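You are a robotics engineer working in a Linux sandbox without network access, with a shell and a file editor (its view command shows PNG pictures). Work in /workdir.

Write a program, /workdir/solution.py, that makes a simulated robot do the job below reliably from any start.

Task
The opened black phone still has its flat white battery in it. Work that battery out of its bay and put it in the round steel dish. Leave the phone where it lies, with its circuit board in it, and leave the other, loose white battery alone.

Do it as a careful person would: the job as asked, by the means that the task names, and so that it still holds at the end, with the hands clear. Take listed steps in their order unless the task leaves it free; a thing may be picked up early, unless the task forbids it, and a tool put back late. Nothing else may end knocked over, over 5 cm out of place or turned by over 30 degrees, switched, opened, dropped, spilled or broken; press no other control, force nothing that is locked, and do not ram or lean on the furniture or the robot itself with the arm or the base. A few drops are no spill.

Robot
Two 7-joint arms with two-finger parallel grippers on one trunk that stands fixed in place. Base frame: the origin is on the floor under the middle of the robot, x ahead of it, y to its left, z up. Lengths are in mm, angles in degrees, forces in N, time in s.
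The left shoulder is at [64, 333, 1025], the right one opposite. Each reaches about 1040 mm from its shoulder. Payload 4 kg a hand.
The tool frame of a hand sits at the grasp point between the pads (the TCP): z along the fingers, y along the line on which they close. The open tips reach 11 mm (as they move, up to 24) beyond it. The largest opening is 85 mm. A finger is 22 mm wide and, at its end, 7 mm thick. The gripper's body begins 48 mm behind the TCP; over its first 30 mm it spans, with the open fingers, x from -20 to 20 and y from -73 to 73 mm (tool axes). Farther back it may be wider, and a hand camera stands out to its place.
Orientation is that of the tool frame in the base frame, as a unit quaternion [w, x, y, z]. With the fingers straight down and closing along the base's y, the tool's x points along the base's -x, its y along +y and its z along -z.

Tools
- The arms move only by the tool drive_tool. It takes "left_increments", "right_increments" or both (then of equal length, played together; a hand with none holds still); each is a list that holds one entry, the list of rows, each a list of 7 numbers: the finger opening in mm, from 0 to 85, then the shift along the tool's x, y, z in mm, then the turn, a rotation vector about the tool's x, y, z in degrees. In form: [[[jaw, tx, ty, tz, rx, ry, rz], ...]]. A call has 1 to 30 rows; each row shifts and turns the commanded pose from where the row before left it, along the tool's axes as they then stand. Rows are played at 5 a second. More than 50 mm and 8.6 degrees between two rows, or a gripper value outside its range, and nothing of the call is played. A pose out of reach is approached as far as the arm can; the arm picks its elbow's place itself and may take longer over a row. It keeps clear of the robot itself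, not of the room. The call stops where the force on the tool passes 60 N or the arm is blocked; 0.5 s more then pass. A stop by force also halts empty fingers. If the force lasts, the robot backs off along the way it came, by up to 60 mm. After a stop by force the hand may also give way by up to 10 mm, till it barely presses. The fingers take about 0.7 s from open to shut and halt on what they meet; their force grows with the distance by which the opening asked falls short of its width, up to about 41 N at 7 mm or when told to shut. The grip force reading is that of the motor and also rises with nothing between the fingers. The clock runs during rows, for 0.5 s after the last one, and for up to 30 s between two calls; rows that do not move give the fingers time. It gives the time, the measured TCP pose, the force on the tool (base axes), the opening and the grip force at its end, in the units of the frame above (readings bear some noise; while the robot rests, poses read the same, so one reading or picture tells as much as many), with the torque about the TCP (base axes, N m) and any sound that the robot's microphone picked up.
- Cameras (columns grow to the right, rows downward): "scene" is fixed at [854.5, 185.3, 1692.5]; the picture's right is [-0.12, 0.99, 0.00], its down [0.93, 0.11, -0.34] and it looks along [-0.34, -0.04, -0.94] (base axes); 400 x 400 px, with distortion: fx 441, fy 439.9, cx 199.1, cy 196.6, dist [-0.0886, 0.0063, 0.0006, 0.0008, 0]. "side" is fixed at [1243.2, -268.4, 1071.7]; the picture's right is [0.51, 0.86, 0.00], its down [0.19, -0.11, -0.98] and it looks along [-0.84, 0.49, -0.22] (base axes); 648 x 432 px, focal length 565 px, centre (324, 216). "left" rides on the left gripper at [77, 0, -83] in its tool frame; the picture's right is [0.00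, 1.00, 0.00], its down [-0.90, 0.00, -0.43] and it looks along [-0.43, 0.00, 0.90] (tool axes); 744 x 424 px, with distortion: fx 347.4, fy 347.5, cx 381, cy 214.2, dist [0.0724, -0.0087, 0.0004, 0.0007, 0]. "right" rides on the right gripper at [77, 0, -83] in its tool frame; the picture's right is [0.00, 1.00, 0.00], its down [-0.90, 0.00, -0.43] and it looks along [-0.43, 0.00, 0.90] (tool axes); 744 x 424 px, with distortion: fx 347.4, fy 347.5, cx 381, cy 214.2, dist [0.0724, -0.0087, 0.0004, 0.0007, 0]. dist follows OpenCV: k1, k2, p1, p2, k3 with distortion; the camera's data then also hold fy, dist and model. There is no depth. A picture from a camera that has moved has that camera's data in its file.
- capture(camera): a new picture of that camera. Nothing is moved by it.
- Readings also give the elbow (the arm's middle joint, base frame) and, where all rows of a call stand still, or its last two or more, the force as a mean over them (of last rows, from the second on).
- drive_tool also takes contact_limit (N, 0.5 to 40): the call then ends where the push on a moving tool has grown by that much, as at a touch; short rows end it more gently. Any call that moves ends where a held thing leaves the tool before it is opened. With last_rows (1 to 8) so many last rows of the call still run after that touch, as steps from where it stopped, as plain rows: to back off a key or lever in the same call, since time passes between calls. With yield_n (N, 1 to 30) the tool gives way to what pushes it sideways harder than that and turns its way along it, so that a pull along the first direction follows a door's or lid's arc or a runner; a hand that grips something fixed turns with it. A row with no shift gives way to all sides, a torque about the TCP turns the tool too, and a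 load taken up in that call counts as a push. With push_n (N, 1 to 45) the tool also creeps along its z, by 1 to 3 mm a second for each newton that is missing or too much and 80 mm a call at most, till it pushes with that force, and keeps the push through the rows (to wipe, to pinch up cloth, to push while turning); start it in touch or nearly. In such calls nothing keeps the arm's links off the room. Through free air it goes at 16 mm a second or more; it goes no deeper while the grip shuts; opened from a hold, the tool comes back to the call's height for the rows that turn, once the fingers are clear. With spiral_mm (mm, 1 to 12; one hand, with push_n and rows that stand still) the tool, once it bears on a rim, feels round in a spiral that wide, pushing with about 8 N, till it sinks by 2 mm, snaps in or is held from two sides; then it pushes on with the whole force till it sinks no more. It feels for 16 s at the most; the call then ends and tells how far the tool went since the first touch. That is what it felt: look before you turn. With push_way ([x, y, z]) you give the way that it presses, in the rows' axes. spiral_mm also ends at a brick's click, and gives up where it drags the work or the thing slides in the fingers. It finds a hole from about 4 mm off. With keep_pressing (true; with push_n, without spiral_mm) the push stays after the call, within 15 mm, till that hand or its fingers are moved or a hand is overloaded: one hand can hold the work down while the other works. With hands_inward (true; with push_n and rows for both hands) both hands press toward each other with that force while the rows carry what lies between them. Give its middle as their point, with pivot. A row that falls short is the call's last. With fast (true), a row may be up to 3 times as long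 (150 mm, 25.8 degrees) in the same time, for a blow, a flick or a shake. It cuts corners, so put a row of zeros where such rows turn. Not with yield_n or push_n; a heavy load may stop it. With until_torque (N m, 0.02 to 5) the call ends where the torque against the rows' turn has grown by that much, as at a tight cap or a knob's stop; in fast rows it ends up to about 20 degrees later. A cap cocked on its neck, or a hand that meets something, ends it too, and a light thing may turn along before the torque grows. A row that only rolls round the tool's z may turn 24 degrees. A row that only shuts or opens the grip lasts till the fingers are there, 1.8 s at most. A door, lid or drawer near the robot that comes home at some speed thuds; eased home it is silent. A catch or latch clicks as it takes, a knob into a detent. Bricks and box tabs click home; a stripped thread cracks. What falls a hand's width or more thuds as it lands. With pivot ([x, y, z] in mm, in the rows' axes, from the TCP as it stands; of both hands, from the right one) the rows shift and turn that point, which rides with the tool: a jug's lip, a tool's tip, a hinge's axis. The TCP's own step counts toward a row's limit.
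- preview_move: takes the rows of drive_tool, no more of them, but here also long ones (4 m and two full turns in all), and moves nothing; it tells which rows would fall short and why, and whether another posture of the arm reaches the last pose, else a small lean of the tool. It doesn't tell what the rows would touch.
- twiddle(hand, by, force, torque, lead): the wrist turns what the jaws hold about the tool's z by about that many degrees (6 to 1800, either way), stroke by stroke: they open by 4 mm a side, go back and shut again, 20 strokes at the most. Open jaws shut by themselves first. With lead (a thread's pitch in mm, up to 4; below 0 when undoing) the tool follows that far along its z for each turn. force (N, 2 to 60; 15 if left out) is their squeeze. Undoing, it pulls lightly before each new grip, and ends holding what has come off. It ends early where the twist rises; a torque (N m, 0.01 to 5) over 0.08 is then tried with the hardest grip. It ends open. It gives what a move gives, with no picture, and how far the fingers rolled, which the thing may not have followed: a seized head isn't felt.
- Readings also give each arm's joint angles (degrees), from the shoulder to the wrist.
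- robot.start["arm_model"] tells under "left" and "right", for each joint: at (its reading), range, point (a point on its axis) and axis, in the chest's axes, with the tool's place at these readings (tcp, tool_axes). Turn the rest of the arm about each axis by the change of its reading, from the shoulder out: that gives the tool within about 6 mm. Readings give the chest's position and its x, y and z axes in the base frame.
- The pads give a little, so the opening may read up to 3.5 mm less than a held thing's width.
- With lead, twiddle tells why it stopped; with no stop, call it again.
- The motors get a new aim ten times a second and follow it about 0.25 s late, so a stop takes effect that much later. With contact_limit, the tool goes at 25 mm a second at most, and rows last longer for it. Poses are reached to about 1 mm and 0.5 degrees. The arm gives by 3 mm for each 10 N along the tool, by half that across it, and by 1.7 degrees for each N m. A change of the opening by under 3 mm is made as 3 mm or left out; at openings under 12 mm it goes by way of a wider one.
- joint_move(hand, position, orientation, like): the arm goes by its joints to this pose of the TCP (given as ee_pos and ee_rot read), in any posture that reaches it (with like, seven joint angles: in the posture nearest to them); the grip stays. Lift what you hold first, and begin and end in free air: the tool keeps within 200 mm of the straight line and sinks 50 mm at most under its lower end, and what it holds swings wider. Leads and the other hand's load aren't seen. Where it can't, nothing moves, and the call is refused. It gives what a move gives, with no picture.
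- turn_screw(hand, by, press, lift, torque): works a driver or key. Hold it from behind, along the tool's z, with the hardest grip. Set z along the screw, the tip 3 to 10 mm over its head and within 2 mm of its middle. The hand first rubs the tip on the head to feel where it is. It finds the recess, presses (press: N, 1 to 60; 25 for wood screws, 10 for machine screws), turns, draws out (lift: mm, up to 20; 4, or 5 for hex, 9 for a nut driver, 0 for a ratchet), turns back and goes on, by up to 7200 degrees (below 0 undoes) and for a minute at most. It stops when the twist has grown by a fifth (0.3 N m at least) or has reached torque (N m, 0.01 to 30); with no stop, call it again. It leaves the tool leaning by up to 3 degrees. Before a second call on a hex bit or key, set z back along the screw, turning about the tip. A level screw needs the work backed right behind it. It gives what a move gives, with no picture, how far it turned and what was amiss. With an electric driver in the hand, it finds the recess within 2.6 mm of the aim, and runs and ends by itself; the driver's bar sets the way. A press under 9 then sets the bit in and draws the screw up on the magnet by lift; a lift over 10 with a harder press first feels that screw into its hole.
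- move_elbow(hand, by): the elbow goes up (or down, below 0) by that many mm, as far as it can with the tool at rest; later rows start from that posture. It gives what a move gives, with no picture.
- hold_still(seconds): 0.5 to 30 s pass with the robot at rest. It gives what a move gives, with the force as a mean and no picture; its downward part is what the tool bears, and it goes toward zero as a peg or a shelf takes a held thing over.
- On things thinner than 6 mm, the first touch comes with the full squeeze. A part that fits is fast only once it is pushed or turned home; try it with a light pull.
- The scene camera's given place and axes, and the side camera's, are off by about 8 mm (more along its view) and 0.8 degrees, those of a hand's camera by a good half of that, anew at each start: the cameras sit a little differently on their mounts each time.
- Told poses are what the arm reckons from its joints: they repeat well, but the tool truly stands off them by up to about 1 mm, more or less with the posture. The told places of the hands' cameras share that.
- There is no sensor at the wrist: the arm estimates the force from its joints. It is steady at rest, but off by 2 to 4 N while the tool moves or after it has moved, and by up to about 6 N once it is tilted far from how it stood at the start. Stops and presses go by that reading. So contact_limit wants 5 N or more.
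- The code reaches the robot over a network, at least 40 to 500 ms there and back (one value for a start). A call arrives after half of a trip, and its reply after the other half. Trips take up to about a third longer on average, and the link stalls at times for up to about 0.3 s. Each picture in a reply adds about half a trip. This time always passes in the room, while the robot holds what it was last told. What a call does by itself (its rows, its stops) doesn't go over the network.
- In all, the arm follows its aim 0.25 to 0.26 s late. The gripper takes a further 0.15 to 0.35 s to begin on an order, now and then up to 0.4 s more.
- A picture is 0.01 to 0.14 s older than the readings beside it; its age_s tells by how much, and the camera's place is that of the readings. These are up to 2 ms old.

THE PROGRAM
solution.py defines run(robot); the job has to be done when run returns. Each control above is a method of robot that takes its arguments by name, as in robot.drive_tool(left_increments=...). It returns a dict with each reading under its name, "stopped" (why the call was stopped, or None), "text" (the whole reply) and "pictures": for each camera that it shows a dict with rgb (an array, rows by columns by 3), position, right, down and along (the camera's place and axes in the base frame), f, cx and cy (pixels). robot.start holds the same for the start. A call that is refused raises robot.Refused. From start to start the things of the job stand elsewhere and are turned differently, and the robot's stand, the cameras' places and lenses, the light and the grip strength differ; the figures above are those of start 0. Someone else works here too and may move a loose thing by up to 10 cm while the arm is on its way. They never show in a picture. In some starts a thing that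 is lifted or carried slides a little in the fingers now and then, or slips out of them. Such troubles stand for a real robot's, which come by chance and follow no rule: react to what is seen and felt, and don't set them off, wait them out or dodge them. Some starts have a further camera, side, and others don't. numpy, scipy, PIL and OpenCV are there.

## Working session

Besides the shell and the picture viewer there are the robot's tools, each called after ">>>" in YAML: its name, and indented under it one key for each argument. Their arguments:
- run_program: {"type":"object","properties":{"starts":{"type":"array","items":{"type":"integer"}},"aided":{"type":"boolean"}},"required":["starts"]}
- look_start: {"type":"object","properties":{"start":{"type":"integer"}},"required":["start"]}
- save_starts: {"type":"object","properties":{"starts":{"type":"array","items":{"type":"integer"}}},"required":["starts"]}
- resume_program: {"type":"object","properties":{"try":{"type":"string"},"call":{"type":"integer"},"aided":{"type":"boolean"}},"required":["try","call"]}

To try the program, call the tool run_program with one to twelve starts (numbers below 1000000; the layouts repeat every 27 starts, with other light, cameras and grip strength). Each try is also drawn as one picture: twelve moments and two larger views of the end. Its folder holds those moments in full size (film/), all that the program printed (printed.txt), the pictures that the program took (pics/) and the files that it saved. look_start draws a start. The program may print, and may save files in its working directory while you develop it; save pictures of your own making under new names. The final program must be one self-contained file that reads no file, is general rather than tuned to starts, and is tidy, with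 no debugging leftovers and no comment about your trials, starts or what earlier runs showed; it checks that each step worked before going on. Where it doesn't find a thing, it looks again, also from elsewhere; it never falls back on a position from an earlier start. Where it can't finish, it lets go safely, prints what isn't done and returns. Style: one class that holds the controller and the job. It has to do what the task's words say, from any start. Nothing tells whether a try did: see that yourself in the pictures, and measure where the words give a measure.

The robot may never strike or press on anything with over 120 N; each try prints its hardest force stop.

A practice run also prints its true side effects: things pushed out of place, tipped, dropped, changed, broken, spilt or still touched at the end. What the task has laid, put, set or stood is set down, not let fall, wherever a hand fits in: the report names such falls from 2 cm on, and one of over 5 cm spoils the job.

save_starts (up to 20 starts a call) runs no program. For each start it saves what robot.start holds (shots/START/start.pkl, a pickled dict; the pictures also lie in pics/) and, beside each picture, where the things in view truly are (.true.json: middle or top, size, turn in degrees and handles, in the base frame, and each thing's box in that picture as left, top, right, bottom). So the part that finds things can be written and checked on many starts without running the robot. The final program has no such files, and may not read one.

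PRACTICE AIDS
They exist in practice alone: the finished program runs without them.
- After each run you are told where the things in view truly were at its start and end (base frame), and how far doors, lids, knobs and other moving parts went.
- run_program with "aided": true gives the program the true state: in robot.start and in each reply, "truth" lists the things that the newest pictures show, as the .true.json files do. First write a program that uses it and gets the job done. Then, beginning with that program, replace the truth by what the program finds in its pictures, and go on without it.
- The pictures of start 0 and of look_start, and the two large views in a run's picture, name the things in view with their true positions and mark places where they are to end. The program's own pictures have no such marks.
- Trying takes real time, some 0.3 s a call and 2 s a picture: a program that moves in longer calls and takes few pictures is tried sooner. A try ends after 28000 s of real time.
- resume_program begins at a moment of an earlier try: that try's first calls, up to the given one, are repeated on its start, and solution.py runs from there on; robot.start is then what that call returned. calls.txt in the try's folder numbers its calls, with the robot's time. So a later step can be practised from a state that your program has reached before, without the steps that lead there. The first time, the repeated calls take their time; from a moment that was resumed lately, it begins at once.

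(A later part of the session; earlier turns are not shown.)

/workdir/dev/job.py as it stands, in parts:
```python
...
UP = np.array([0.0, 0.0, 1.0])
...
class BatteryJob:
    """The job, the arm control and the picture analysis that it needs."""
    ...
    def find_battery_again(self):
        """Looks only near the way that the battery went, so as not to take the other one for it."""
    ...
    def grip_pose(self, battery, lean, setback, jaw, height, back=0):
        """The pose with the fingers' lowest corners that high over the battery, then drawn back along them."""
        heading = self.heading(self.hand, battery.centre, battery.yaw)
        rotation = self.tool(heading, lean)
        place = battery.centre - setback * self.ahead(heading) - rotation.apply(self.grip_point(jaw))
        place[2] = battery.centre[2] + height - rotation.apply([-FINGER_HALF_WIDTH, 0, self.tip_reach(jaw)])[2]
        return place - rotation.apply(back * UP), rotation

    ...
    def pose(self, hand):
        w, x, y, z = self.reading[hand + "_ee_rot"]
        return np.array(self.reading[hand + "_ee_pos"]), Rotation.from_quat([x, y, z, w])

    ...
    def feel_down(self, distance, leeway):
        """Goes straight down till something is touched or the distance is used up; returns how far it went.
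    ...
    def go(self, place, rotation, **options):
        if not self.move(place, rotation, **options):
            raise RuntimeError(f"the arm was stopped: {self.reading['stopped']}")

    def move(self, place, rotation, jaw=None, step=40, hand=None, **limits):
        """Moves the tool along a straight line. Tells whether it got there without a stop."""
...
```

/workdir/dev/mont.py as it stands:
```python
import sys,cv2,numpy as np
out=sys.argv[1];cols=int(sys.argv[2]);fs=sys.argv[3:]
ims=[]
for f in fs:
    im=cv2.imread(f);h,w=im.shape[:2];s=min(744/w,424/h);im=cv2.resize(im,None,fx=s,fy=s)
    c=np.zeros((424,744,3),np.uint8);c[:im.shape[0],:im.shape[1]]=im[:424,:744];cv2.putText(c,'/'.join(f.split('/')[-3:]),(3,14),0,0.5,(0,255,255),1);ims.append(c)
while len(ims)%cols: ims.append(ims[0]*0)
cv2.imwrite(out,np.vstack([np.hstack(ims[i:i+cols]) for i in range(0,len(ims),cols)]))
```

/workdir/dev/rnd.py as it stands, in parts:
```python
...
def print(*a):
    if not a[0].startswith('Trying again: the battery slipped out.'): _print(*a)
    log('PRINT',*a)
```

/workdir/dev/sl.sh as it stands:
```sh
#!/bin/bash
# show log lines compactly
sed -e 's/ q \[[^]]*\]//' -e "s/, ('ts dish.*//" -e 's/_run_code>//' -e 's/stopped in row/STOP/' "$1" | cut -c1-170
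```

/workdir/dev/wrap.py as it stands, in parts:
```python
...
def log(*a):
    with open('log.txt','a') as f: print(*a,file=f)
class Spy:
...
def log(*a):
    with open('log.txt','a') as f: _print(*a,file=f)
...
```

```bash
cd /workdir && dev/sl.sh runs/035_start19/log.txt | sed -n 55,260p | cut -c1-150 | grep -v "fit_rim"
```

```text
43 find_battery_again>look_at l t 96.4 [644.4, 14.8, 881.5] F [2.1, 0.3, 1.1] gap 85.1 0.0  
44 find_battery_again>look_at>look cap left [('battery', [674.0, 1.0, 769.0], -111.0, 4)
      see_battery (array([674.2,  -0.7, 771.1]), array([69.5,  4.7,  0.5]), False)
45 _run_module_as_main>lies_in_dish l t 100.2 [645.4, 14.9, 883.2] F [2.0, 1.5, 1.8] gap 85.1 0.0  
46 lies_in_dish>look cap left [('battery', [674.0, 1.0, 769.0], -111.0, 4)
      see_battery (array([674.3,  -1.2, 770.9]), array([69.5,  5.2,  0.8]), False)
      plan_crossing (np.float64(70.17846969167354), array([673.4,  -2.9, 803.3]), 20)
      choose_grip (20, 0)
47 deliver>take l t 105.8 [676.3, 5.7, 844.3] F [0.0, -2.5, 1.3] gap 71.1 0.3  
48 deliver>take l t 107.2 [676.6, 6.2, 813.9] F [-0.4, -3.8, 2.2] gap 71.1 0.1  
49 deliver>take>look cap left [('battery', [674.0, 1.0, 769.0], -111.0, 4)
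      see_battery (array([673.8,  -1.1, 770.8]), array([69.6,  4.5,  0.1]), False)
50 deliver>take l t 110.5 [673.0, -3.0, 795.1] F [-0.1, -1.8, 1.6] gap 71.1 0.1  
51 deliver>take>feel_down l t 112.4 [673.1, -2.8, 782.7] F [1.7, -2.8, 2.1] gap 71.1 0.2  
52 deliver>take l t 113.6 [673.1, -2.8, 785.9] F [1.5, -3.4, 0.8] gap 71.1 0.0  
53 deliver>take>grip l t 115.8 [673.2, -2.8, 786.0] F [1.5, -3.3, 0.9] gap 62.7 34.3  
54 deliver>bear>bear l t 117.4 [665.6, -24.4, 834.3] F [0.3, -2.0, 2.3] gap 52.1 0.0 STOP 4 (left hand): the held thing left the tool; the comman 
PRINT Trying again: the battery slipped out.
55 let_go>release>grip l t 118.8 [665.5, -24.5, 834.5] F [0.2, -2.4, 2.5] gap 71.1 0.2  
56 let_go>release l t 120.1 [665.5, -24.5, 834.4] F [0.2, -2.4, 2.5] gap 71.1 0.2  
57 find_battery_again>look_at l t 124.1 [637.6, -7.5, 880.2] F [1.6, -0.3, 0.9] gap 85.1 0.1  
58 find_battery_again>look_at>look cap left [('battery', [670.0, -9.0, 769.0], -111.0, 5)
      see_battery (array([669.8, -10.3, 771.9]), array([69.6,  8.5, -0.6]), False)
      plan_crossing (np.float64(69.87788154042292), array([672.6,  -2.6, 803.3]), 20)
      choose_grip (20, 0)
59 deliver>take l t 130.0 [672.0, -4.2, 843.5] F [-0.7, -1.2, 1.7] gap 71.1 0.0  
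60 deliver>take l t 131.6 [671.7, -4.5, 813.8] F [-0.5, -2.5, 2.0] gap 71.1 0.1  
61 deliver>take>look cap left [('battery', [670.0, -9.0, 769.0], -111.0, 5)
      see_battery (array([669.5, -10.2, 771.2]), array([69.4,  6.5, -0.8]), False)
62 deliver>take l t 134.6 [668.6, -12.3, 793.8] F [0.7, -2.7, 2.3] gap 71.1 0.1  
63 deliver>take>feel_down l t 136.6 [668.1, -12.8, 783.6] F [-1.6, -1.9, 3.4] gap 71.1 0.4  
64 deliver>take l t 138.6 [668.3, -12.7, 785.4] F [-1.3, -1.3, 1.6] gap 71.1 0.1  
65 deliver>take>grip l t 140.7 [668.6, -12.2, 786.7] F [-0.8, -3.1, 3.5] gap 63.3 34.3  
66 deliver>bear l t 142.4 [668.8, -13.2, 822.0] F [-1.4, -2.4, 1.9] gap 63.3 33.8  
67 deliver>bear l t 144.1 [668.5, -12.5, 835.9] F [0.2, -2.6, 1.5] gap 75.3 0.1  
68 deliver>bear>grip l t 145.8 [668.5, -12.5, 835.8] F [0.2, -2.7, 1.5] gap 55.2 0.0  
INJECT deliver [668.7 -12.2 822.2]
69 deliver>bear>bear l t 147.1 [668.4, -12.5, 835.8] F [0.2, -2.7, 1.6] gap 55.2 0.0  
PRINT Trying again: the battery slipped out.
70 let_go>release>grip l t 148.8 [668.5, -12.5, 835.8] F [0.2, -2.7, 1.6] gap 71.1 0.0  
71 find_battery_again>look_at l t 152.1 [639.7, 3.7, 881.1] F [1.6, -1.1, 1.2] gap 85.1 0.1  
72 find_battery_again>look_at>look cap left [('battery', [670.0, -8.0, 769.0], -111.0, 5)
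      see_battery (array([669.9,  -9.6, 771.1]), array([69.1,  7.8,  0. ]), False)
      plan_crossing (np.float64(70.2532907185722), array([672.4,  -2.7, 801.9]), 20)
      choose_grip (20, 0)
73 deliver>take l t 157.5 [671.8, -3.8, 843.4] F [-1.0, -2.1, 1.6] gap 71.1 0.0  
74 deliver>take l t 159.0 [672.4, -3.7, 813.7] F [0.9, -1.2, 2.0] gap 71.1 0.1  
75 deliver>take>look cap left [('battery', [670.0, -8.0, 769.0], -111.0, 5)
      see_battery (array([670. ,  -9.8, 771.9]), array([68.8,  6.2, -1.1]), False)
76 deliver>take l t 162.1 [668.9, -12.4, 795.0] F [-1.0, -2.0, 2.5] gap 71.1 0.1  
77 deliver>take>feel_down l t 163.9 [668.8, -12.6, 784.1] F [1.6, -5.7, 3.5] gap 70.8 0.1  
78 deliver>take l t 165.2 [669.0, -12.4, 786.1] F [2.3, -2.0, 0.5] gap 71.1 0.1  
79 deliver>take>grip l t 167.4 [669.4, -12.0, 786.3] F [0.8, -3.2, 0.6] gap 62.7 34.0  
80 deliver>bear>bear l t 169.4 [669.4, -13.2, 833.4] F [0.1, -1.3, 2.6] gap 62.7 34.1  
81 deliver>bear l t 171.1 [667.6, -10.7, 832.8] F [0.4, -1.4, 0.5] gap 62.7 34.1  ['left hand out of reach, approached as far as the arm can: row 4 (r
      RESYNC [-4.2 -6.7 -0.5] 100.8
82 deliver>bear l t 172.7 [666.9, -9.9, 832.3] F [0.1, -1.9, 2.0] gap 74.8 0.0  ['left hand out of reach, approached as far as the arm can: row 1 (row
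      RESYNC [-6.  -9.5 -1. ] 153.9
83 deliver>bear>grip l t 174.4 [666.9, -9.9, 832.2] F [0.1, -2.0, 2.0] gap 54.9 0.2  
INJECT deliver [671.8  -4.  833.3]
84 deliver>bear>bear l t 175.4 [665.5, -9.5, 832.4] F [-0.1, -1.7, 1.4] gap 54.9 0.1  ['left hand out of reach, approached as far as the arm can: row 
      RESYNC [-7.4 -9.1 -0.9] 152.9
PRINT Trying again: the battery slipped out.
85 let_go>release>grip l t 177.2 [665.8, -8.9, 832.8] F [-1.6, -1.8, 0.3] gap 70.8 0.2  
86 let_go>release l t 178.5 [666.0, -8.0, 835.5] F [-0.6, -2.0, 2.5] gap 70.8 0.2  
87 find_battery_again>look_at l t 182.6 [637.7, 7.4, 881.1] F [2.1, -2.5, 1.6] gap 84.8 0.0  
88 find_battery_again>look_at>look cap left [('battery', [669.0, -7.0, 769.0], -136.0, 4)
      see_battery (array([668. ,  -9.1, 771.3]), array([43.9,  5.6,  0. ]), False)
      plan_crossing (np.float64(69.27358070313034), array([670.5,  -2.4, 801.8]), 20)
      choose_grip (20, 0)
89 deliver>take l t 188.0 [663.9, -13.0, 843.6] F [-0.7, 0.3, -0.2] gap 70.8 0.0  
90 deliver>take l t 189.4 [663.5, -13.5, 813.3] F [0.0, 1.1, 1.0] gap 70.8 0.1  
91 deliver>take>look cap left [('battery', [669.0, -7.0, 769.0], -136.0, 4)
      see_battery (array([667.9,  -9.1, 771.1]), array([43.7,  1.8, -1.3]), False)
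92 deliver>take l t 192.6 [669.6, -7.7, 793.5] F [1.0, -0.6, 0.8] gap 70.8 0.1  
93 deliver>take>feel_down l t 194.6 [670.3, -8.0, 785.5] F [-0.9, 2.4, 3.6] gap 70.8 0.0 STOP 5 (left hand): the force on the tool changed by as much 
94 deliver>take l t 195.8 [668.8, -7.6, 787.6] F [1.0, 2.8, 1.2] gap 70.8 0.0  
95 deliver>take>grip l t 198.0 [668.9, -8.0, 787.8] F [1.1, 2.3, 3.7] gap 63.3 33.6  
96 deliver>bear>bear l t 199.5 [668.5, -7.9, 835.3] F [-1.7, -1.1, 0.2] gap 52.4 0.0 STOP 5 (left hand): the held thing left the tool; the comman 
PRINT Trying again: the battery slipped out.
97 let_go>release>grip l t 201.1 [668.5, -7.7, 835.4] F [-1.3, -1.1, -1.1] gap 71.1 0.1  
98 find_battery_again>look_at l t 204.3 [639.7, 8.3, 882.0] F [2.8, 0.4, 1.2] gap 85.1 0.0  
99 find_battery_again>look_at>look cap left [('battery', [668.0, -8.0, 769.0], -137.0, 4)
      see_battery (array([667.1,  -9. , 771.3]), array([42.8,  5. , -0.1]), False)
      plan_crossing (np.float64(68.91692472482859), array([670. ,  -1.6, 802.3]), 20)
      choose_grip (20, 0)
100 deliver>take l t 209.8 [662.1, -12.7, 843.4] F [0.3, -1.1, 0.1] gap 71.1 0.0  
101 deliver>take l t 211.2 [662.6, -13.6, 813.7] F [-0.8, -0.9, 0.1] gap 71.1 0.1  
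102 deliver>take>look cap left [('battery', [668.0, -8.0, 769.0], -137.0, 4)
      see_battery (array([666.8,  -9.3, 771.1]), array([42.5,  2.2, -1.2]), False)
103 deliver>take l t 214.3 [668.4, -7.8, 794.4] F [0.4, 0.3, 0.9] gap 71.1 0.1  
104 deliver>take>feel_down l t 216.2 [669.5, -8.2, 784.9] F [-0.5, 0.5, 4.9] gap 71.7 0.7  
105 deliver>take l t 217.5 [668.1, -8.0, 787.0] F [0.6, 0.5, 0.9] gap 71.1 0.1  
106 deliver>take>grip l t 219.8 [668.4, -8.0, 787.8] F [-1.4, -0.8, 5.0] gap 63.3 34.0  
107 deliver>bear>bear l t 221.7 [668.5, -7.7, 836.6] F [0.0, -0.1, 0.4] gap 63.3 34.9  
108 deliver>bear>bear l t 223.6 [671.2, 0.4, 835.1] F [-1.9, -0.1, 0.2] gap 63.3 35.0  
109 deliver>bear l t 224.9 [673.9, 6.9, 835.7] F [-1.2, -0.7, -0.1] gap 63.3 33.9  
110 deliver>bear l t 226.9 [725.1, 140.7, 835.8] F [-1.6, -0.3, 0.8] gap 74.8 0.1  
111 deliver>bear>grip l t 228.6 [725.0, 140.5, 835.6] F [-1.6, -0.2, 0.7] gap 55.2 0.1  
INJECT deliver [673.5   6.8 836. ]
112 deliver>bear>bear l t 229.8 [725.0, 140.5, 835.6] F [-1.6, -0.2, 0.8] gap 55.2 0.0  
PRINT Trying again: the battery slipped out.
113 let_go>release>grip l t 231.5 [725.0, 140.5, 835.6] F [-1.6, -0.2, 0.8] gap 71.1 0.0  
114 find_battery_again>look_at l t 234.8 [692.8, 149.2, 881.3] F [0.4, -0.5, 2.4] gap 84.8 0.0  
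115 find_battery_again>look_at>look cap left [('battery', [689.0, 52.0, 791.0], -113.0, 37)
      see_battery None
116 find_battery_again>look_at l t 241.0 [665.5, 78.0, 881.7] F [0.5, -1.1, 1.8] gap 84.8 0.0  
117 find_battery_again>look_at>look cap left [('battery', [689.0, 52.0, 791.0], -113.0, 37)
      see_battery (array([688.8,  48.1, 791.3]), array([-112.8,   38. ,    0.7]), False)
118 _run_module_as_main>lies_in_dish l t 248.8 [658.8, 62.0, 903.9] F [0.0, -1.9, 1.5] gap 84.8 0.0  
119 lies_in_dish>look cap left [('battery', [689.0, 52.0, 791.0], -113.0, 37)
      see_battery (array([688.9,  48.3, 792.2]), array([-112.8,   38.3,    0.5]), False)
      choose_grip (20, 0)
120 lay_flat>take l t 254.1 [691.3, 54.9, 863.5] F [1.1, -1.2, 0.5] gap 70.8 0.0  
121 lay_flat>take l t 255.6 [691.6, 54.9, 833.9] F [-0.7, -1.0, 2.6] gap 71.1 0.1  
122 lay_flat>take>look cap left [('battery', [689.0, 52.0, 791.0], -113.0, 37)
      see_battery (array([688.1,  48.5, 791.7]), array([-112.9,   38.4,   -0.3]), False)
123 lay_flat>take l t 258.6 [687.3, 47.3, 815.0] F [-0.6, -1.4, 0.1] gap 71.1 0.1  
124 lay_flat>take>feel_down l t 260.6 [687.6, 46.8, 803.1] F [0.2, -2.3, 1.2] gap 70.8 0.1  
125 lay_flat>take l t 261.8 [687.5, 47.1, 805.7] F [0.4, -2.9, -0.1] gap 71.1 0.1  
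126 lay_flat>take>grip l t 263.4 [687.4, 47.1, 805.3] F [0.4, -2.8, -0.4] gap 62.7 3.1  
127 lay_flat>bear>bear l t 265.5 [672.1, 13.1, 810.3] F [0.4, -2.0, 0.3] gap 62.7 3.0  
128 lay_flat>feel_down l t 268.5 [672.6, 12.8, 784.2] F [-0.4, -2.0, 4.1] gap 62.7 2.7  
129 lay_flat>release>grip l t 270.2 [672.1, 13.7, 782.4] F [0.8, 0.1, 1.1] gap 70.8 0.1  
130 lay_flat>release l t 271.9 [680.0, 32.8, 835.1] F [0.0, -3.2, 0.5] gap 70.8 0.0  
131 find_battery_again>look_at l t 275.2 [643.3, 30.4, 881.7] F [2.2, -0.4, 1.9] gap 84.8 0.0  
132 find_battery_again>look_at>look cap left [('battery', [675.0, 18.0, 767.0], -113.0, 2)
      see_battery (array([674.2,  16.4, 769.2]), array([67.8,  2.7,  0.2]), False)
133 _run_module_as_main>lies_in_dish l t 278.9 [645.2, 32.7, 881.6] F [0.4, -1.2, 3.1] gap 84.8 0.1  
134 lies_in_dish>look cap left [('battery', [675.0, 18.0, 767.0], -113.0, 2)
      see_battery (array([674.6,  16.7, 769.1]), array([67.6,  2.8,  0.4]), False)
      plan_crossing (np.float64(67.83990552078848), array([667.3,  -0.8, 802.3]), 20)
      choose_grip (20, 0)
135 deliver>take l t 283.7 [676.2, 23.9, 841.6] F [-0.4, -3.4, 1.2] gap 70.8 0.0  
136 deliver>take l t 285.2 [677.7, 24.0, 812.6] F [0.4, -1.1, 2.3] gap 70.8 0.0  
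137 deliver>take>look cap left [('battery', [675.0, 18.0, 767.0], -113.0, 2)
      see_battery (array([674.7,  17. , 770.2]), array([67.7,  3.2, -0.3]), False)
138 deliver>take l t 288.4 [674.0, 16.1, 793.3] F [-0.5, -3.1, 3.7] gap 70.8 0.0  
139 deliver>take>feel_down l t 290.2 [674.2, 16.2, 781.5] F [0.1, -2.4, 1.3] gap 70.8 0.0  
140 deliver>take l t 291.5 [674.3, 16.1, 784.6] F [-0.2, -2.9, 2.1] gap 70.8 0.0  
141 deliver>take>grip l t 293.7 [674.3, 16.2, 784.4] F [-0.1, -2.9, 2.1] gap 63.3 33.7  
142 deliver>bear>bear l t 295.4 [665.2, -5.4, 833.4] F [0.8, -2.0, 1.2] gap 54.9 0.0 STOP 5 (left hand): the held thing left the tool; the comman 
PRINT Trying again: the battery slipped out.
143 let_go>release>grip l t 297.0 [665.4, -5.5, 833.7] F [1.0, -1.4, 1.5] gap 70.8 0.2  
144 let_go>release l t 298.3 [665.5, -5.5, 834.9] F [0.5, -1.9, 0.4] gap 70.8 0.1  
145 find_battery_again>look_at l t 301.5 [637.2, 10.5, 881.6] F [1.3, -0.1, 3.6] gap 84.8 0.2  
146 find_battery_again>look_at>look cap left [('battery', [670.0, 6.0, 768.0], -112.0, 3)
      see_battery (array([670. ,   3.7, 770.4]), array([68.2,  5.6,  0.5]), False)
147 _run_module_as_main>lies_in_dish l t 305.2 [641.2, 19.4, 882.6] F [1.4, -2.8, 2.4] gap 84.8 0.1  
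148 lies_in_dish>look cap left [('battery', [670.0, 6.0, 768.0], -112.0, 3)
      see_battery (array([670.3,   4.1, 770.2]), array([68.4,  5.2,  0.9]), False)
      plan_crossing (np.float64(67.861161045367), array([667.9,  -1.3, 801.8]), 20)
      choose_grip (20, 0)
149 deliver>take l t 310.0 [671.9, 9.9, 842.6] F [1.6, -0.2, 1.0] gap 70.8 0.0  
150 deliver>take l t 311.5 [672.6, 9.9, 813.3] F [-0.9, -1.4, 0.9] gap 70.8 0.2  
151 deliver>take>look cap left [('battery', [670.0, 6.0, 768.0], -112.0, 3)
      see_battery (array([669.9,   4.3, 770.8]), array([68.2,  4.5,  0.6]), False)
152 deliver>take l t 314.6 [669.0, 2.4, 793.5] F [-0.3, -1.4, 3.2] gap 70.8 0.0  
153 deliver>take>feel_down l t 316.4 [669.3, 2.9, 782.3] F [0.3, 0.5, 2.1] gap 70.8 0.0  
154 deliver>take l t 317.6 [669.7, 3.0, 785.0] F [0.4, -0.3, 1.3] gap 70.8 0.0  
155 deliver>take>grip l t 319.9 [669.5, 3.1, 784.6] F [0.4, -0.3, 1.3] gap 62.7 34.2  
156 deliver>bear>bear l t 321.8 [660.2, -20.1, 832.6] F [-1.9, -2.2, 0.2] gap 62.7 33.8  
157 deliver>bear l t 325.6 [665.3, -8.0, 832.7] F [2.5, 2.2, -0.3] gap 62.7 34.5  
158 deliver>bear l t 328.5 [668.6, 0.1, 832.7] F [-0.4, 0.1, -0.4] gap 75.3 0.0  
159 deliver>bear>grip l t 330.3 [668.6, 0.0, 832.8] F [-0.4, 0.0, -0.3] gap 55.2 0.0  
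INJECT deliver [665.1  -8.  832.6]
160 deliver>bear>bear l t 331.6 [668.6, 0.0, 832.8] F [-0.4, 0.0, -0.3] gap 55.2 0.0  
PRINT Trying again: the battery slipped out.
161 let_go>release>grip l t 333.2 [668.6, 0.0, 832.8] F [-0.4, 0.0, -0.4] gap 71.1 0.1  
162 let_go>release l t 334.4 [668.7, -0.1, 835.2] F [0.6, 1.3, -0.4] gap 71.1 0.1  
163 find_battery_again>look_at l t 338.0 [640.0, 15.8, 881.9] F [0.9, -0.6, 0.8] gap 85.1 0.1  
164 find_battery_again>look_at>look cap left [('battery', [661.0, -6.0, 768.0], 2.0, 6)
      see_battery (array([663.9,  -6.4, 769.5]), array([ 1.6, -0.4, -3.6]), False)
      plan_crossing (np.float64(67.36190493110433), array([666.5,  -0.4, 802.8]), 20)
      choose_grip (20, 0)
165 deliver>take l t 342.9 [657.6, -5.3, 841.8] F [1.4, -1.1, 2.0] gap 71.1 0.1  
166 deliver>take l t 344.3 [657.8, -5.5, 811.6] F [0.3, 0.6, 1.5] gap 71.1 0.0  
167 deliver>take>look cap left [('battery', [661.0, -6.0, 768.0], 2.0, 6)
      see_battery (array([663.2,  -6.5, 769.7]), array([ 1.6, -1.3, -5.3]), False)
168 deliver>take l t 347.4 [665.8, -5.3, 792.8] F [0.4, 0.0, 1.6] gap 71.1 0.0  
169 deliver>take>feel_down l t 349.2 [666.0, -5.9, 783.3] F [0.5, 0.4, 4.7] gap 71.7 1.0  
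170 deliver>take l t 350.6 [665.8, -5.0, 785.6] F [-0.8, -0.4, 2.3] gap 71.1 0.0  
171 deliver>take>grip l t 353.0 [665.1, -7.5, 790.3] F [1.3, -0.4, 1.8] gap 52.1 2.2 STOP 2 (left hand): the held thing left the tool; the comman 
172 deliver>take>grip l t 355.0 [666.5, -10.0, 793.9] F [0.5, -2.5, 6.9] gap 34.4 5.7  
      RESYNC [ 1.4 -2.5  3.6] 0.5
PRINT Trying again: the fingers did not get hold of the battery.
173 let_go>release>grip l t 357.3 [666.1, -10.0, 794.0] F [1.2, 1.1, 1.3] gap 71.7 0.1  
174 let_go>release l t 358.9 [650.3, -7.6, 830.8] F [1.4, 0.1, 0.2] gap 71.7 0.0  
      RESYNC [-0.4  3.2 -4. ] 0.5
175 find_battery_again>look_at l t 360.8 [634.2, 9.4, 881.5] F [0.6, -0.6, 3.4] gap 85.1 0.0  
176 find_battery_again>look_at>look cap left [('battery', [662.0, 5.0, 767.0], 2.0, 5)
      see_battery (array([664.6,   5. , 768.1]), array([ 1.4, -0.3, -2.8]), False)
177 _run_module_as_main>lies_in_dish l t 364.3 [635.6, 20.2, 880.6] F [0.5, -1.0, 0.8] gap 85.1 0.0  
```

```bash
cd /workdir && dev/sl.sh runs/035_start19/log.txt | sed -n '261,520p' | cut -c1-150 | grep -v "fit_rim\|plan_cross\|choose_grip\|look_at l\|lies_in_dish" | head -170
```

```text
      see_battery (array([664.6,   5.2, 768.4]), array([ 1.5, -0.8, -2.8]), False)
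179 deliver>take l t 367.7 [658.3, 4.2, 840.6] F [0.6, -1.3, 1.0] gap 71.1 0.1  
180 deliver>take l t 369.1 [657.8, 4.7, 810.8] F [0.6, -0.3, 2.4] gap 71.1 0.1  
181 deliver>take>look cap left [('battery', [662.0, 5.0, 767.0], 2.0, 5)
      see_battery (array([664. ,   5.1, 768.5]), array([ 1.3, -1. , -4. ]), False)
182 deliver>take l t 372.4 [666.3, 5.1, 791.4] F [-1.2, 1.0, 2.9] gap 71.1 0.0  
183 deliver>take>feel_down l t 374.2 [666.9, 3.2, 783.9] F [-0.3, 0.1, 6.0] gap 72.0 1.4  
184 deliver>take l t 375.5 [666.4, 4.6, 785.8] F [1.8, 0.6, 0.1] gap 71.1 0.0  
185 deliver>take>grip l t 377.8 [666.6, 3.5, 789.3] F [-0.1, -1.9, 2.9] gap 55.7 0.1  
      RESYNC [ 0.6 -1.7  3.3] 0.6
186 deliver>take>grip l t 380.4 [666.8, 2.6, 792.1] F [0.1, 0.2, 2.5] gap 35.3 0.7 STOP 2 (left hand): the held thing left the tool; the comman 
PRINT Trying again: the fingers did not get hold of the battery.
187 let_go>release>grip l t 382.0 [666.8, 2.6, 792.1] F [0.5, 0.2, 1.7] gap 71.1 0.0  
188 let_go>release l t 383.7 [650.8, 1.7, 834.8] F [0.5, 0.6, 2.8] gap 71.1 0.1  
190 find_battery_again>look_at>look cap left [('battery', [665.0, 18.0, 764.0], 2.0, 0)
      see_battery (array([667.9,  18.4, 765.5]), array([2.2, 0.1, 0.7]), False)
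      see_battery (array([667.8,  18.2, 765.8]), array([2.1, 0. , 0.5]), False)
193 deliver>take l t 392.1 [661.7, 17.1, 837.5] F [0.0, -1.5, 3.0] gap 71.1 0.1  
194 deliver>take l t 393.6 [662.2, 18.0, 807.3] F [-2.0, 1.5, 3.3] gap 71.1 0.1  
195 deliver>take>look cap left [('battery', [665.0, 18.0, 764.0], 2.0, 0)
      see_battery (array([667.1,  18.5, 766.4]), array([ 2. , -1.2,  0.3]), False)
196 deliver>take l t 396.6 [669.5, 17.8, 788.8] F [-1.1, -0.1, 0.7] gap 71.1 0.1  
197 deliver>take>feel_down l t 398.4 [670.1, 17.7, 785.0] F [1.3, -0.7, 2.8] gap 71.1 0.1 STOP 5 (left hand): the force on the tool changed by as much
198 deliver>take>feel_down l t 400.0 [669.9, 17.0, 784.4] F [0.0, 1.1, 5.1] gap 71.1 0.5 STOP 4 (left hand): the force on the tool changed by as much 
PRINT Trying again: the fingers did not get down beside the battery.
199 let_go>release>grip l t 401.4 [670.4, 15.9, 783.4] F [0.4, -0.5, 0.9] gap 79.2 0.2  
200 let_go>release l t 403.1 [652.7, 15.3, 831.5] F [0.9, 2.1, 1.5] gap 79.2 0.0  
202 find_battery_again>look_at>look cap left [('battery', [665.0, 18.0, 764.0], 2.0, 0)
      see_battery (array([667.4,  18.8, 765.4]), array([ 2.1, -0.1,  0.3]), False)
      see_battery (array([667.7,  18.7, 765.4]), array([ 2.1, -0.2,  0.4]), False)
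205 deliver>take l t 411.4 [661.5, 17.6, 837.6] F [0.6, 0.1, 2.0] gap 71.1 0.0  
206 deliver>take l t 412.9 [661.0, 18.0, 807.6] F [1.0, 0.1, -0.5] gap 71.1 0.2  
207 deliver>take>look cap left [('battery', [665.0, 18.0, 764.0], 2.0, 0)
      see_battery (array([667.1,  18.6, 766.2]), array([ 2. , -0.7,  0.3]), False)
208 deliver>take l t 415.9 [669.6, 18.0, 788.7] F [-0.2, 0.3, -0.7] gap 71.1 0.0  
209 deliver>take>feel_down l t 417.5 [669.9, 18.4, 785.2] F [0.3, -0.3, 1.8] gap 71.1 0.4 STOP 4 (left hand): the force on the tool changed by as much
210 deliver>take>feel_down l t 419.2 [669.6, 17.5, 784.6] F [0.0, 1.1, 4.6] gap 71.7 0.1 STOP 4 (left hand): the force on the tool changed by as much 
PRINT Trying again: the fingers did not get down beside the battery.
211 let_go>release>grip l t 420.8 [669.9, 17.3, 783.7] F [-0.9, 1.6, 1.9] gap 80.4 0.1  
212 let_go>release l t 422.4 [653.1, 16.6, 831.5] F [1.1, -0.3, 1.9] gap 80.4 0.0  
214 find_battery_again>look_at>look cap left [('battery', [665.0, 18.0, 764.0], 2.0, 0)
      see_battery (array([667.7,  18.4, 765.5]), array([2.1, 0. , 0.3]), False)
      see_battery (array([667.9,  18.7, 765.5]), array([ 2.1, -0.1,  0.2]), False)
217 deliver>take l t 430.7 [661.2, 16.7, 837.4] F [-0.2, 1.0, 2.5] gap 71.1 0.1  
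218 deliver>take l t 432.2 [662.3, 17.9, 806.9] F [0.5, -1.0, 3.1] gap 71.1 0.1  
219 deliver>take>look cap left [('battery', [665.0, 18.0, 764.0], 2.0, 0)
      see_battery (array([666.8,  18.8, 766. ]), array([ 2. , -0.8,  0.2]), False)
220 deliver>take l t 435.3 [669.4, 18.2, 788.3] F [-0.5, 1.0, 1.9] gap 71.1 0.2  
221 deliver>take>feel_down l t 437.2 [670.4, 16.6, 784.4] F [0.7, 1.5, 3.8] gap 71.7 0.0 STOP 5 (left hand): the force on the tool changed by as much 
PRINT Trying again: the fingers did not get down beside the battery.
222 let_go>release>grip l t 438.8 [670.6, 16.1, 783.3] F [-0.6, -0.1, 1.3] gap 80.4 0.2  
223 let_go>release l t 440.4 [652.5, 15.3, 831.0] F [0.2, -1.3, 1.8] gap 80.4 0.2  
225 find_battery_again>look_at>look cap left [('battery', [665.0, 18.0, 764.0], 2.0, 0)
      see_battery (array([667.7,  18.8, 765.5]), array([2.2, 0.1, 0.2]), False)
      see_battery (array([667.8,  18.4, 765.3]), array([2.2, 0.1, 0.6]), False)
228 deliver>take l t 448.6 [661.1, 17.7, 837.0] F [-0.3, 0.6, 3.8] gap 71.1 0.0  
229 deliver>take l t 450.0 [661.5, 17.6, 807.0] F [0.8, 1.0, 1.3] gap 71.1 0.0  
230 deliver>take>look cap left [('battery', [665.0, 18.0, 764.0], 2.0, 0)
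      see_battery (array([667.2,  18.6, 765.8]), array([ 2. , -0.8,  0.3]), False)
231 deliver>take l t 453.2 [669.9, 18.3, 787.6] F [0.3, 0.1, 1.7] gap 71.1 0.0  
232 deliver>take>feel_down l t 455.0 [670.8, 14.7, 782.6] F [-0.1, 0.7, 7.0] gap 72.8 2.9  
233 deliver>take l t 456.2 [669.6, 18.5, 785.2] F [0.8, 1.9, 3.2] gap 71.7 0.4  
234 deliver>take>grip l t 457.9 [669.6, 17.6, 789.0] F [-1.4, 1.9, 9.0] gap 53.5 4.7  
      RESYNC [ 0.5 -1.   4.3] 0.6
235 deliver>take>grip l t 460.4 [670.6, 17.7, 792.0] F [-2.4, 0.7, 11.9] gap 31.9 2.4  
      RESYNC [1.  0.1 3. ] 0.7
PRINT Trying again: the fingers did not get hold of the battery.
236 let_go>release>grip l t 463.0 [670.2, 17.9, 792.3] F [-0.2, -0.5, 0.1] gap 71.7 0.1  
237 let_go>release l t 464.7 [653.6, 17.2, 827.0] F [1.2, 0.7, 1.3] gap 71.7 0.0  
      RESYNC [-0.6 -0.3 -7.8] 0.6
239 find_battery_again>look_at>look cap left [('battery', [668.0, 5.0, 764.0], 0.0, 0)
      see_battery (array([670.7,   5.1, 765.4]), array([-0.1, -0.2, -0.2]), False)
      see_battery (array([670.6,   4.9, 765.7]), array([-0.1, -0.5,  0.3]), False)
242 deliver>take l t 474.6 [664.0, 4.8, 838.7] F [0.2, 1.8, 0.8] gap 71.1 0.1  
243 deliver>take l t 476.1 [664.1, 4.9, 807.8] F [0.2, 0.6, 2.1] gap 71.1 0.1  
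244 deliver>take>look cap left [('battery', [668.0, 5.0, 764.0], 0.0, 0)
      see_battery (array([669.7,   5.3, 766.1]), array([-0.1, -1.6,  0.1]), False)
245 deliver>take l t 479.2 [671.5, 5.0, 789.2] F [-1.1, -0.1, 3.3] gap 71.1 0.0  
246 deliver>take>feel_down l t 481.1 [672.5, 3.7, 782.5] F [-1.4, 0.2, 7.2] gap 72.0 2.1  
247 deliver>take l t 482.3 [671.3, 5.3, 784.4] F [-1.4, -0.5, 0.9] gap 71.1 0.1  
248 deliver>take>grip l t 488.4 [671.6, 5.2, 786.2] F [0.4, -2.5, 3.7] gap 64.1 26.0  
249 deliver>bear l t 490.3 [662.6, -15.1, 831.7] F [1.3, 0.5, -0.2] gap 64.1 26.2  
250 deliver>bear l t 492.0 [662.0, -18.0, 839.7] F [1.2, 0.5, 1.4] gap 74.8 0.1  
251 deliver>bear>grip l t 493.8 [661.9, -18.0, 839.5] F [1.2, 0.5, 1.4] gap 54.9 0.1  
INJECT deliver [663.4 -14.7 831.8]
252 deliver>bear>bear l t 495.0 [661.9, -18.0, 839.5] F [1.2, 0.6, 1.4] gap 54.9 0.1  
PRINT Trying again: the battery slipped out.
253 let_go>release>grip l t 496.9 [661.9, -18.0, 839.5] F [1.3, 0.6, 1.4] gap 70.8 0.0  
255 find_battery_again>look_at>look cap left [('battery', [658.0, -13.0, 764.0], 0.0, 0)
      see_battery (array([660.9, -12.7, 766. ]), array([ 0.2, -0.2,  0.5]), False)
256 deliver>take l t 502.7 [653.7, -13.4, 838.5] F [1.7, 1.6, 2.3] gap 70.8 0.1  
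257 deliver>take l t 504.1 [653.7, -12.6, 808.2] F [-1.2, 0.5, 2.1] gap 70.8 0.1  
258 deliver>take>look cap left [('battery', [658.0, -13.0, 764.0], 0.0, 0)
      see_battery (array([660.4, -12.6, 765.9]), array([ 0. , -1.4,  0.2]), False)
259 deliver>take l t 507.3 [661.9, -13.0, 788.9] F [0.3, -0.8, 2.5] gap 70.8 0.0  
260 deliver>take>feel_down l t 509.1 [663.0, -14.4, 782.3] F [1.6, -0.4, 7.0] gap 71.7 1.6  
261 deliver>take l t 510.4 [662.4, -12.3, 784.8] F [0.7, 0.2, 0.5] gap 70.8 0.1  
262 deliver>take>grip l t 516.4 [662.0, -12.9, 786.0] F [0.1, -1.6, 2.8] gap 64.4 29.1  
263 deliver>bear>bear l t 518.3 [661.7, -13.1, 839.3] F [0.4, -0.3, 0.5] gap 64.4 28.3  
264 deliver>bear>bear l t 521.1 [666.3, 1.0, 839.2] F [-1.3, 0.3, -1.0] gap 64.4 28.4  
265 deliver>bear>bear l t 523.2 [724.5, 139.8, 839.5] F [-1.2, 1.6, 0.0] gap 64.4 28.7  
266 deliver>look cap left [('battery', [722.0, 136.0, 818.0], 68.0, 1)
267 deliver>bear>bear l t 525.1 [725.0, 140.4, 839.8] F [-1.3, 0.5, -0.4] gap 64.4 28.7  
268 deliver>feel_down l t 528.7 [725.0, 140.7, 811.0] F [-0.3, 0.6, 3.1] gap 54.9 0.1 STOP 14 (left hand): the force on the tool changed by as muc 
269 deliver>feel_down l t 530.5 [727.5, 139.2, 808.0] F [-1.8, -0.3, -0.4] gap 55.2 0.1 STOP 5 (left hand): the force on the tool changed by as much 
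PRINT Trying again: the battery slipped out over the dish.
270 let_go>release>grip l t 532.4 [727.6, 139.9, 808.5] F [-1.2, 0.5, 2.2] gap 70.8 0.0  
271 let_go>release l t 534.6 [724.0, 132.3, 834.4] F [1.0, 1.0, -0.2] gap 70.8 0.5  
273 find_battery_again>look_at>look cap left [('battery', [725.0, 135.0, 776.0], 65.0, 0)
      see_battery None
275 find_battery_again>look_at>look cap left [('battery', [725.0, 135.0, 776.0], 65.0, 0)
      see_battery None
277 find_battery_again>look_at>look cap left [('battery', [725.0, 135.0, 776.0], 65.0, 0)
      see_battery None
279 find_battery_again>look_at>look cap left [('battery', [725.0, 135.0, 776.0], 65.0, 0)
      see_battery (array([726.6, 136.4, 778.2]), array([64.7, -1.1, -0.6]), False)
      see_battery None
282 deliver>take l t 581.1 [724.3, 131.4, 850.1] F [-1.6, 0.3, 0.8] gap 70.8 0.0  
283 deliver>take l t 582.5 [724.6, 131.4, 821.6] F [-1.1, 1.8, 1.3] gap 71.1 0.1  
284 deliver>take>look cap left [('battery', [725.0, 135.0, 776.0], 65.0, 0)
      see_battery None
PRINT Trying again: the battery is no longer where it was.
285 let_go>release>grip l t 585.7 [724.6, 131.4, 821.3] F [-1.0, 2.0, 1.8] gap 79.2 0.8  
286 let_go>release l t 586.9 [723.3, 128.4, 831.5] F [1.4, 0.8, 1.3] gap 79.2 0.1  
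288 find_battery_again>look_at>look cap left [('battery', [725.0, 135.0, 776.0], 65.0, 0)
      see_battery None
290 find_battery_again>look_at>look cap left [('battery', [725.0, 135.0, 776.0], 65.0, 0)
      see_battery None
292 find_battery_again>look_at>look cap left [('battery', [725.0, 135.0, 776.0], 65.0, 0)
      see_battery None
294 find_battery_again>look_at>look cap left [('battery', [725.0, 135.0, 776.0], 65.0, 0)
      see_battery (array([727. , 136.2, 778.6]), array([64.7, -1.5, -0.5]), False)
      see_battery None
297 deliver>take l t 633.7 [724.4, 131.3, 851.0] F [1.3, 0.3, 1.5] gap 71.1 0.1  
298 deliver>take l t 635.2 [725.0, 131.1, 822.5] F [-0.8, 0.8, 3.4] gap 71.1 0.3  
299 deliver>take>look cap left [('battery', [725.0, 135.0, 776.0], 65.0, 0)
      see_battery None
PRINT Trying again: the battery is no longer where it was.
300 let_go>release>grip l t 638.4 [724.7, 130.7, 821.8] F [-1.5, 0.9, 3.7] gap 79.2 0.8  
301 let_go>release l t 639.6 [723.5, 128.3, 832.3] F [0.5, 2.0, 1.8] gap 79.2 0.3  
303 find_battery_again>look_at>look cap left [('battery', [725.0, 135.0, 776.0], 64.0, 0)
      see_battery (array([726.9, 136.8, 777.2]), array([64.4, -0.3,  0.1]), False)
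      see_battery (array([726.5, 136.9, 777.2]), array([64.3, -0.6,  0.3]), False)
PRINT The battery lies in the dish.
306 let_go>release>grip l t 648.9 [695.3, 146.7, 889.3] F [0.2, -0.1, 2.1] gap 85.1 0.0  
307 _run_module_as_main>rest l t 651.7 [449.4, 270.7, 1059.2] F [0.0, 0.2, 2.6] gap 85.1 0.1  
```

View /workdir/runs/035_start19/film.png

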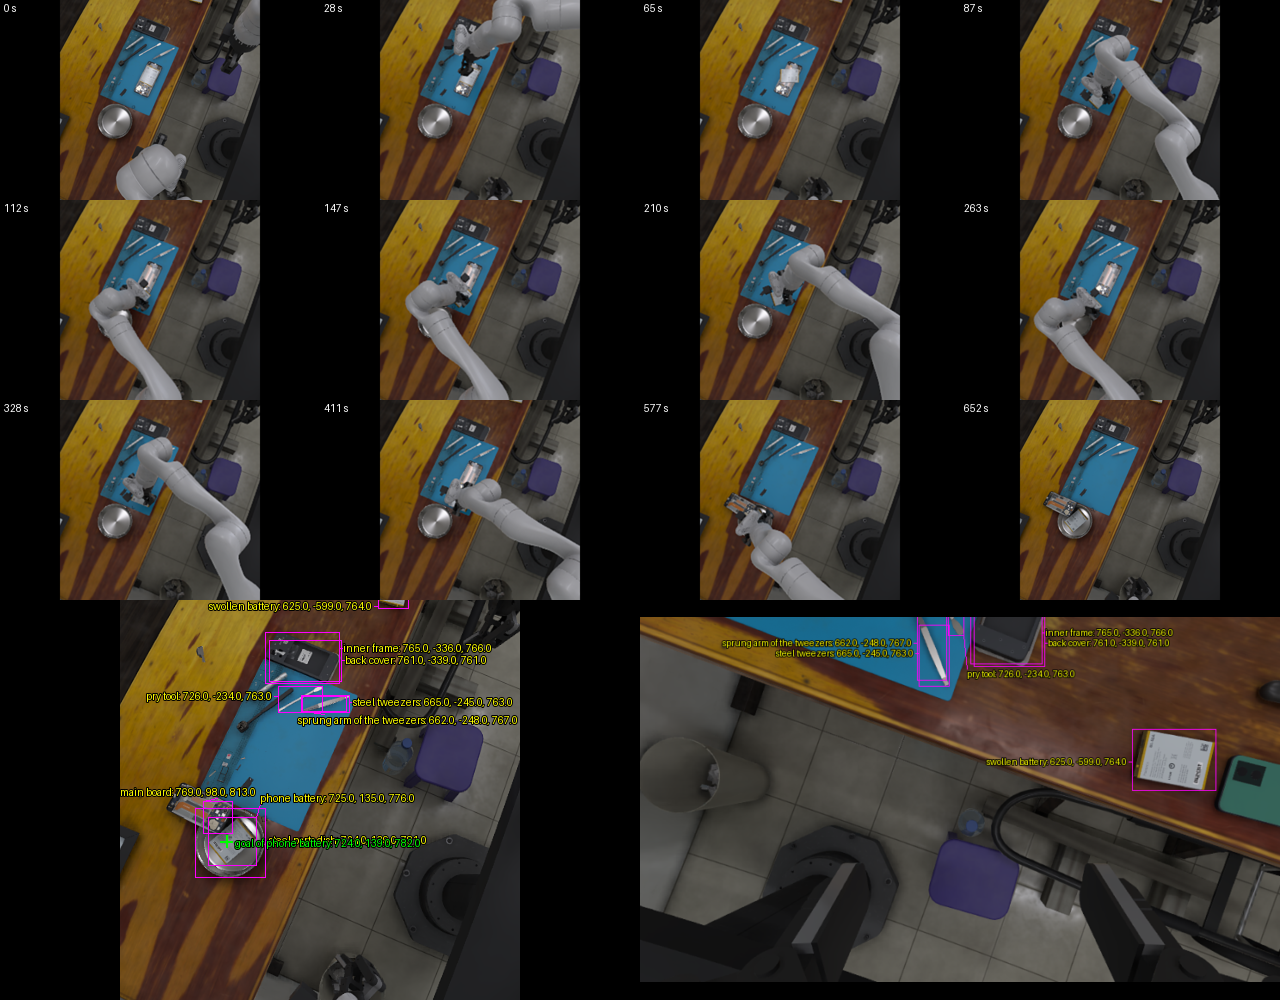

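```bash
cd /workdir && sed -n '1,3p;236,240p' runs/035_start19/calls.txt | cut -c1-160; python - <<'E'
import re,glob,collections
firm=collections.Counter();light=collections.Counter()
for f in glob.glob('runs/03[0-5]*/log.txt')+glob.glob('runs/02[5-9]*/log.txt'):
    if '035_start19' in f: continue
    for l in open(f):
        m=re.search(r'gap ([\d.]+) ([\d.]+)',l)
        if m and ('bear' in l or 'take>grip' in l):
            g,F=float(m[1]),float(m[2])
            if 60<g<66:
                (firm if F>12 else light)[g]+=1
print('firm',sorted(firm.items()));print('light',sorted(light.items()))
E
python dev/mont.py view/m19.png 2 runs/035_start19/pics/148_left.png runs/035_start19/pics/165_left.png runs/035_start19/pics/198_left.png runs/035_start19/pics/239_left.png; python -c "
from PIL import Image;im=Image.open('/workdir/view/m19.png');print(im.size)"
```

```text
1 0.2 s capture
2 2.8 s drive_tool
3 11.4 s joint_move
236 463.0 s drive_tool
237 464.7 s drive_tool
238 467.3 s drive_tool
239 467.6 s capture
240 471.3 s drive_tool
firm [(62.3, 3), (62.6, 15), (62.7, 153), (62.8, 169), (62.9, 135), (63.1, 19), (63.2, 58), (63.3, 28), (63.6, 1)]
light [(61.6, 2), (61.9, 4), (62.0, 3), (62.2, 5), (62.4, 1), (62.6, 13), (62.7, 97), (62.8, 115), (62.9, 94), (63.1, 8), (63.2, 9), (63.3, 3)]
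(1488, 848)
```

View /workdir/view/m19.png

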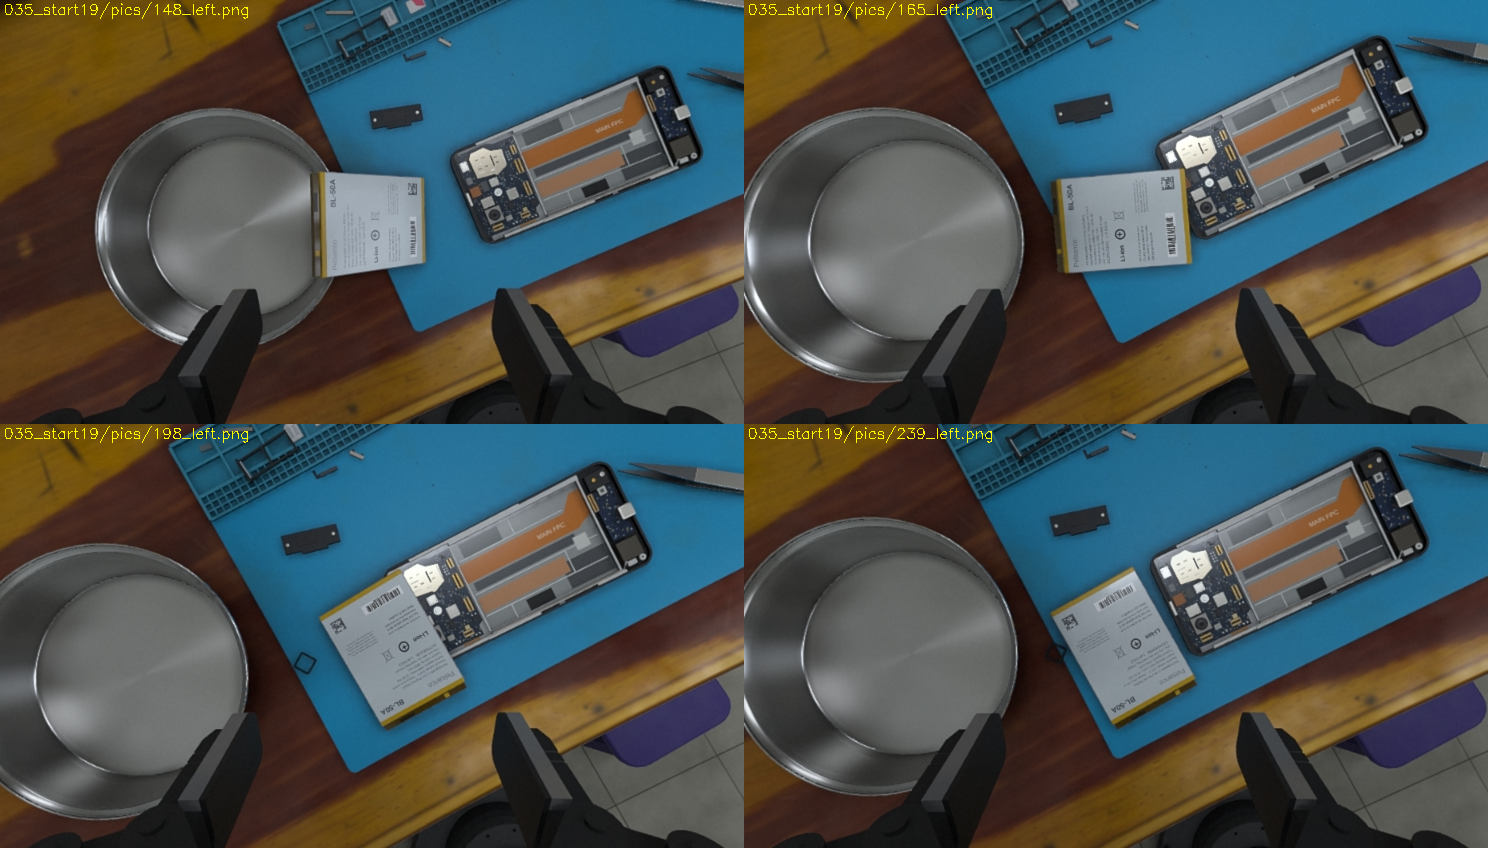

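```bash
cd /workdir && cat > dev/t_drag.py <<'E'

def run(robot):
    s=BatteryJob(Spy(robot));s.hand='left';s.carried=True;s.jaw['left']=71.
    s.dish=np.array([724.,139,802]);s.trail=[np.array([668.,5,769])]
    b=s.find_battery_again()
    for F,way,lean,jaw in((5,(0,20),20,20),(8,(-20,0),20,20),(12,(0,-10),20,20)):
        c=b.centre
        s.go(*s.grip_pose(b,lean,0,jaw,25),jaw=jaw)
        s.go(*s.grip_pose(b,lean,0,jaw,5))
        s.feel_down(9,leeway=6)
        p,R=s.pose('left');s.aim['left']=(p,R)
        s.move(p+np.r_[way,0],R,step=4,push_n=F,push_way=R.inv().apply(-UP).tolist())
        p,R=s.pose('left');s.aim['left']=(p,R)
        s.go(p+50*UP,R)
        b=s.find_battery_again()
        print(F,way,b.centre-c,b.yaw)
E
cat dev/job.py dev/wrap.py dev/t_drag.py > solution.py
```

```text
(no output)
```

>>> resume_program:
  try: "035_start19"
  call: 237
  aided: true

```text
start 19: the program crashed; ended at 480 s after 9 calls; force stops 0; side effects: phone battery was let fall 5 cm into its place; picture: runs/036_start19/film.png
truly, at the start (base frame, mm): phone battery middle [673.0, -110.0, 767.0], turned -92.0 degrees; steel parts dish middle [724.0, 139.0, 781.0], turned -5.0 degrees; camera gasket middle [682.0, 49.0, 763.0], turned -58.0 degrees; main board middle [675.0, -42.0, 766.0], turned -92.0 degrees; speaker cover middle [753.0, 6.0, 763.0], turned -104.0 degrees; opened phone middle [673.0, -97.0, 765.0], turned -92.0 degrees; sprung arm of the tweezers middle [656.0, -241.0, 767.0], turned to 4.2 degrees (shut 4.0, open 0.0); steel tweezers middle [657.0, -239.0, 763.0], turned 52.0 degrees; sim tray middle [813.0, 5.0, 765.0], turned -85.0 degrees
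truly, at the end (base frame, mm): phone battery middle [668.0, 5.0, 764.0], turned 0.0 degrees; steel parts dish middle [724.0, 139.0, 781.0], turned -5.0 degrees; camera gasket middle [683.0, 61.0, 762.0], turned -50.0 degrees; main board middle [675.0, -53.0, 766.0], turned -90.0 degrees; speaker cover middle [753.0, 6.0, 763.0], turned -104.0 degrees; opened phone middle [675.0, -108.0, 765.0], turned -90.0 degrees; fingerprint sensor middle [789.0, -25.0, 763.0], turned -94.0 degrees; power key middle [787.0, -48.0, 763.0], turned -142.0 degrees; repair mat middle [725.0, -119.0, 762.0], turned -90.0 degrees; sim tray middle [813.0, 5.0, 765.0], turned -85.0 degrees; sim card middle [820.0, -18.0, 762.0], turned 3.0 degrees; sim card middle [820.0, -39.0, 762.0], turned -88.0 degrees; key seal middle [837.0, 37.0, 763.0], turned -98.0 degrees; cleaning brush middle [788.0, -177.0, 772.0], turned -118.0 degrees; sprung arm of the tweezers middle [656.0, -241.0, 767.0], turned to 4.2 degrees (shut 4.0, open 0.0); steel tweezers middle [658.0, -239.0, 763.0], turned 52.0 degrees
truly, parts that move: sprung arm of the tweezers turns from 4 (shut) to 0 (open) degrees: 4.2 at the start, 4.2 to 4.2 on the way, 4.2 at the end; screwdriver swivel cap turns from 0 (shut) to 360 (open) degrees: -0 at the start, -0 to -0 on the way, -0 at the end
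5 (0, 20) [-0.2  0.4  0.2] -0.0932723191816904
Traceback (most recent call last):
  File "solution.py", line 886, in run
    print(F,way,b.centre-c,b.yaw)
    ~~~~~^^^^^^^^^^^^^^^^^^^^^^^^
  File "solution.py", line 861, in print
    if 'file' not in a: log('PRINT',*a)
       ^^^^^^^^^^^^^^^
ValueError: The truth value of an array with more than one element is ambiguous. Use a.any() or a.all()
```

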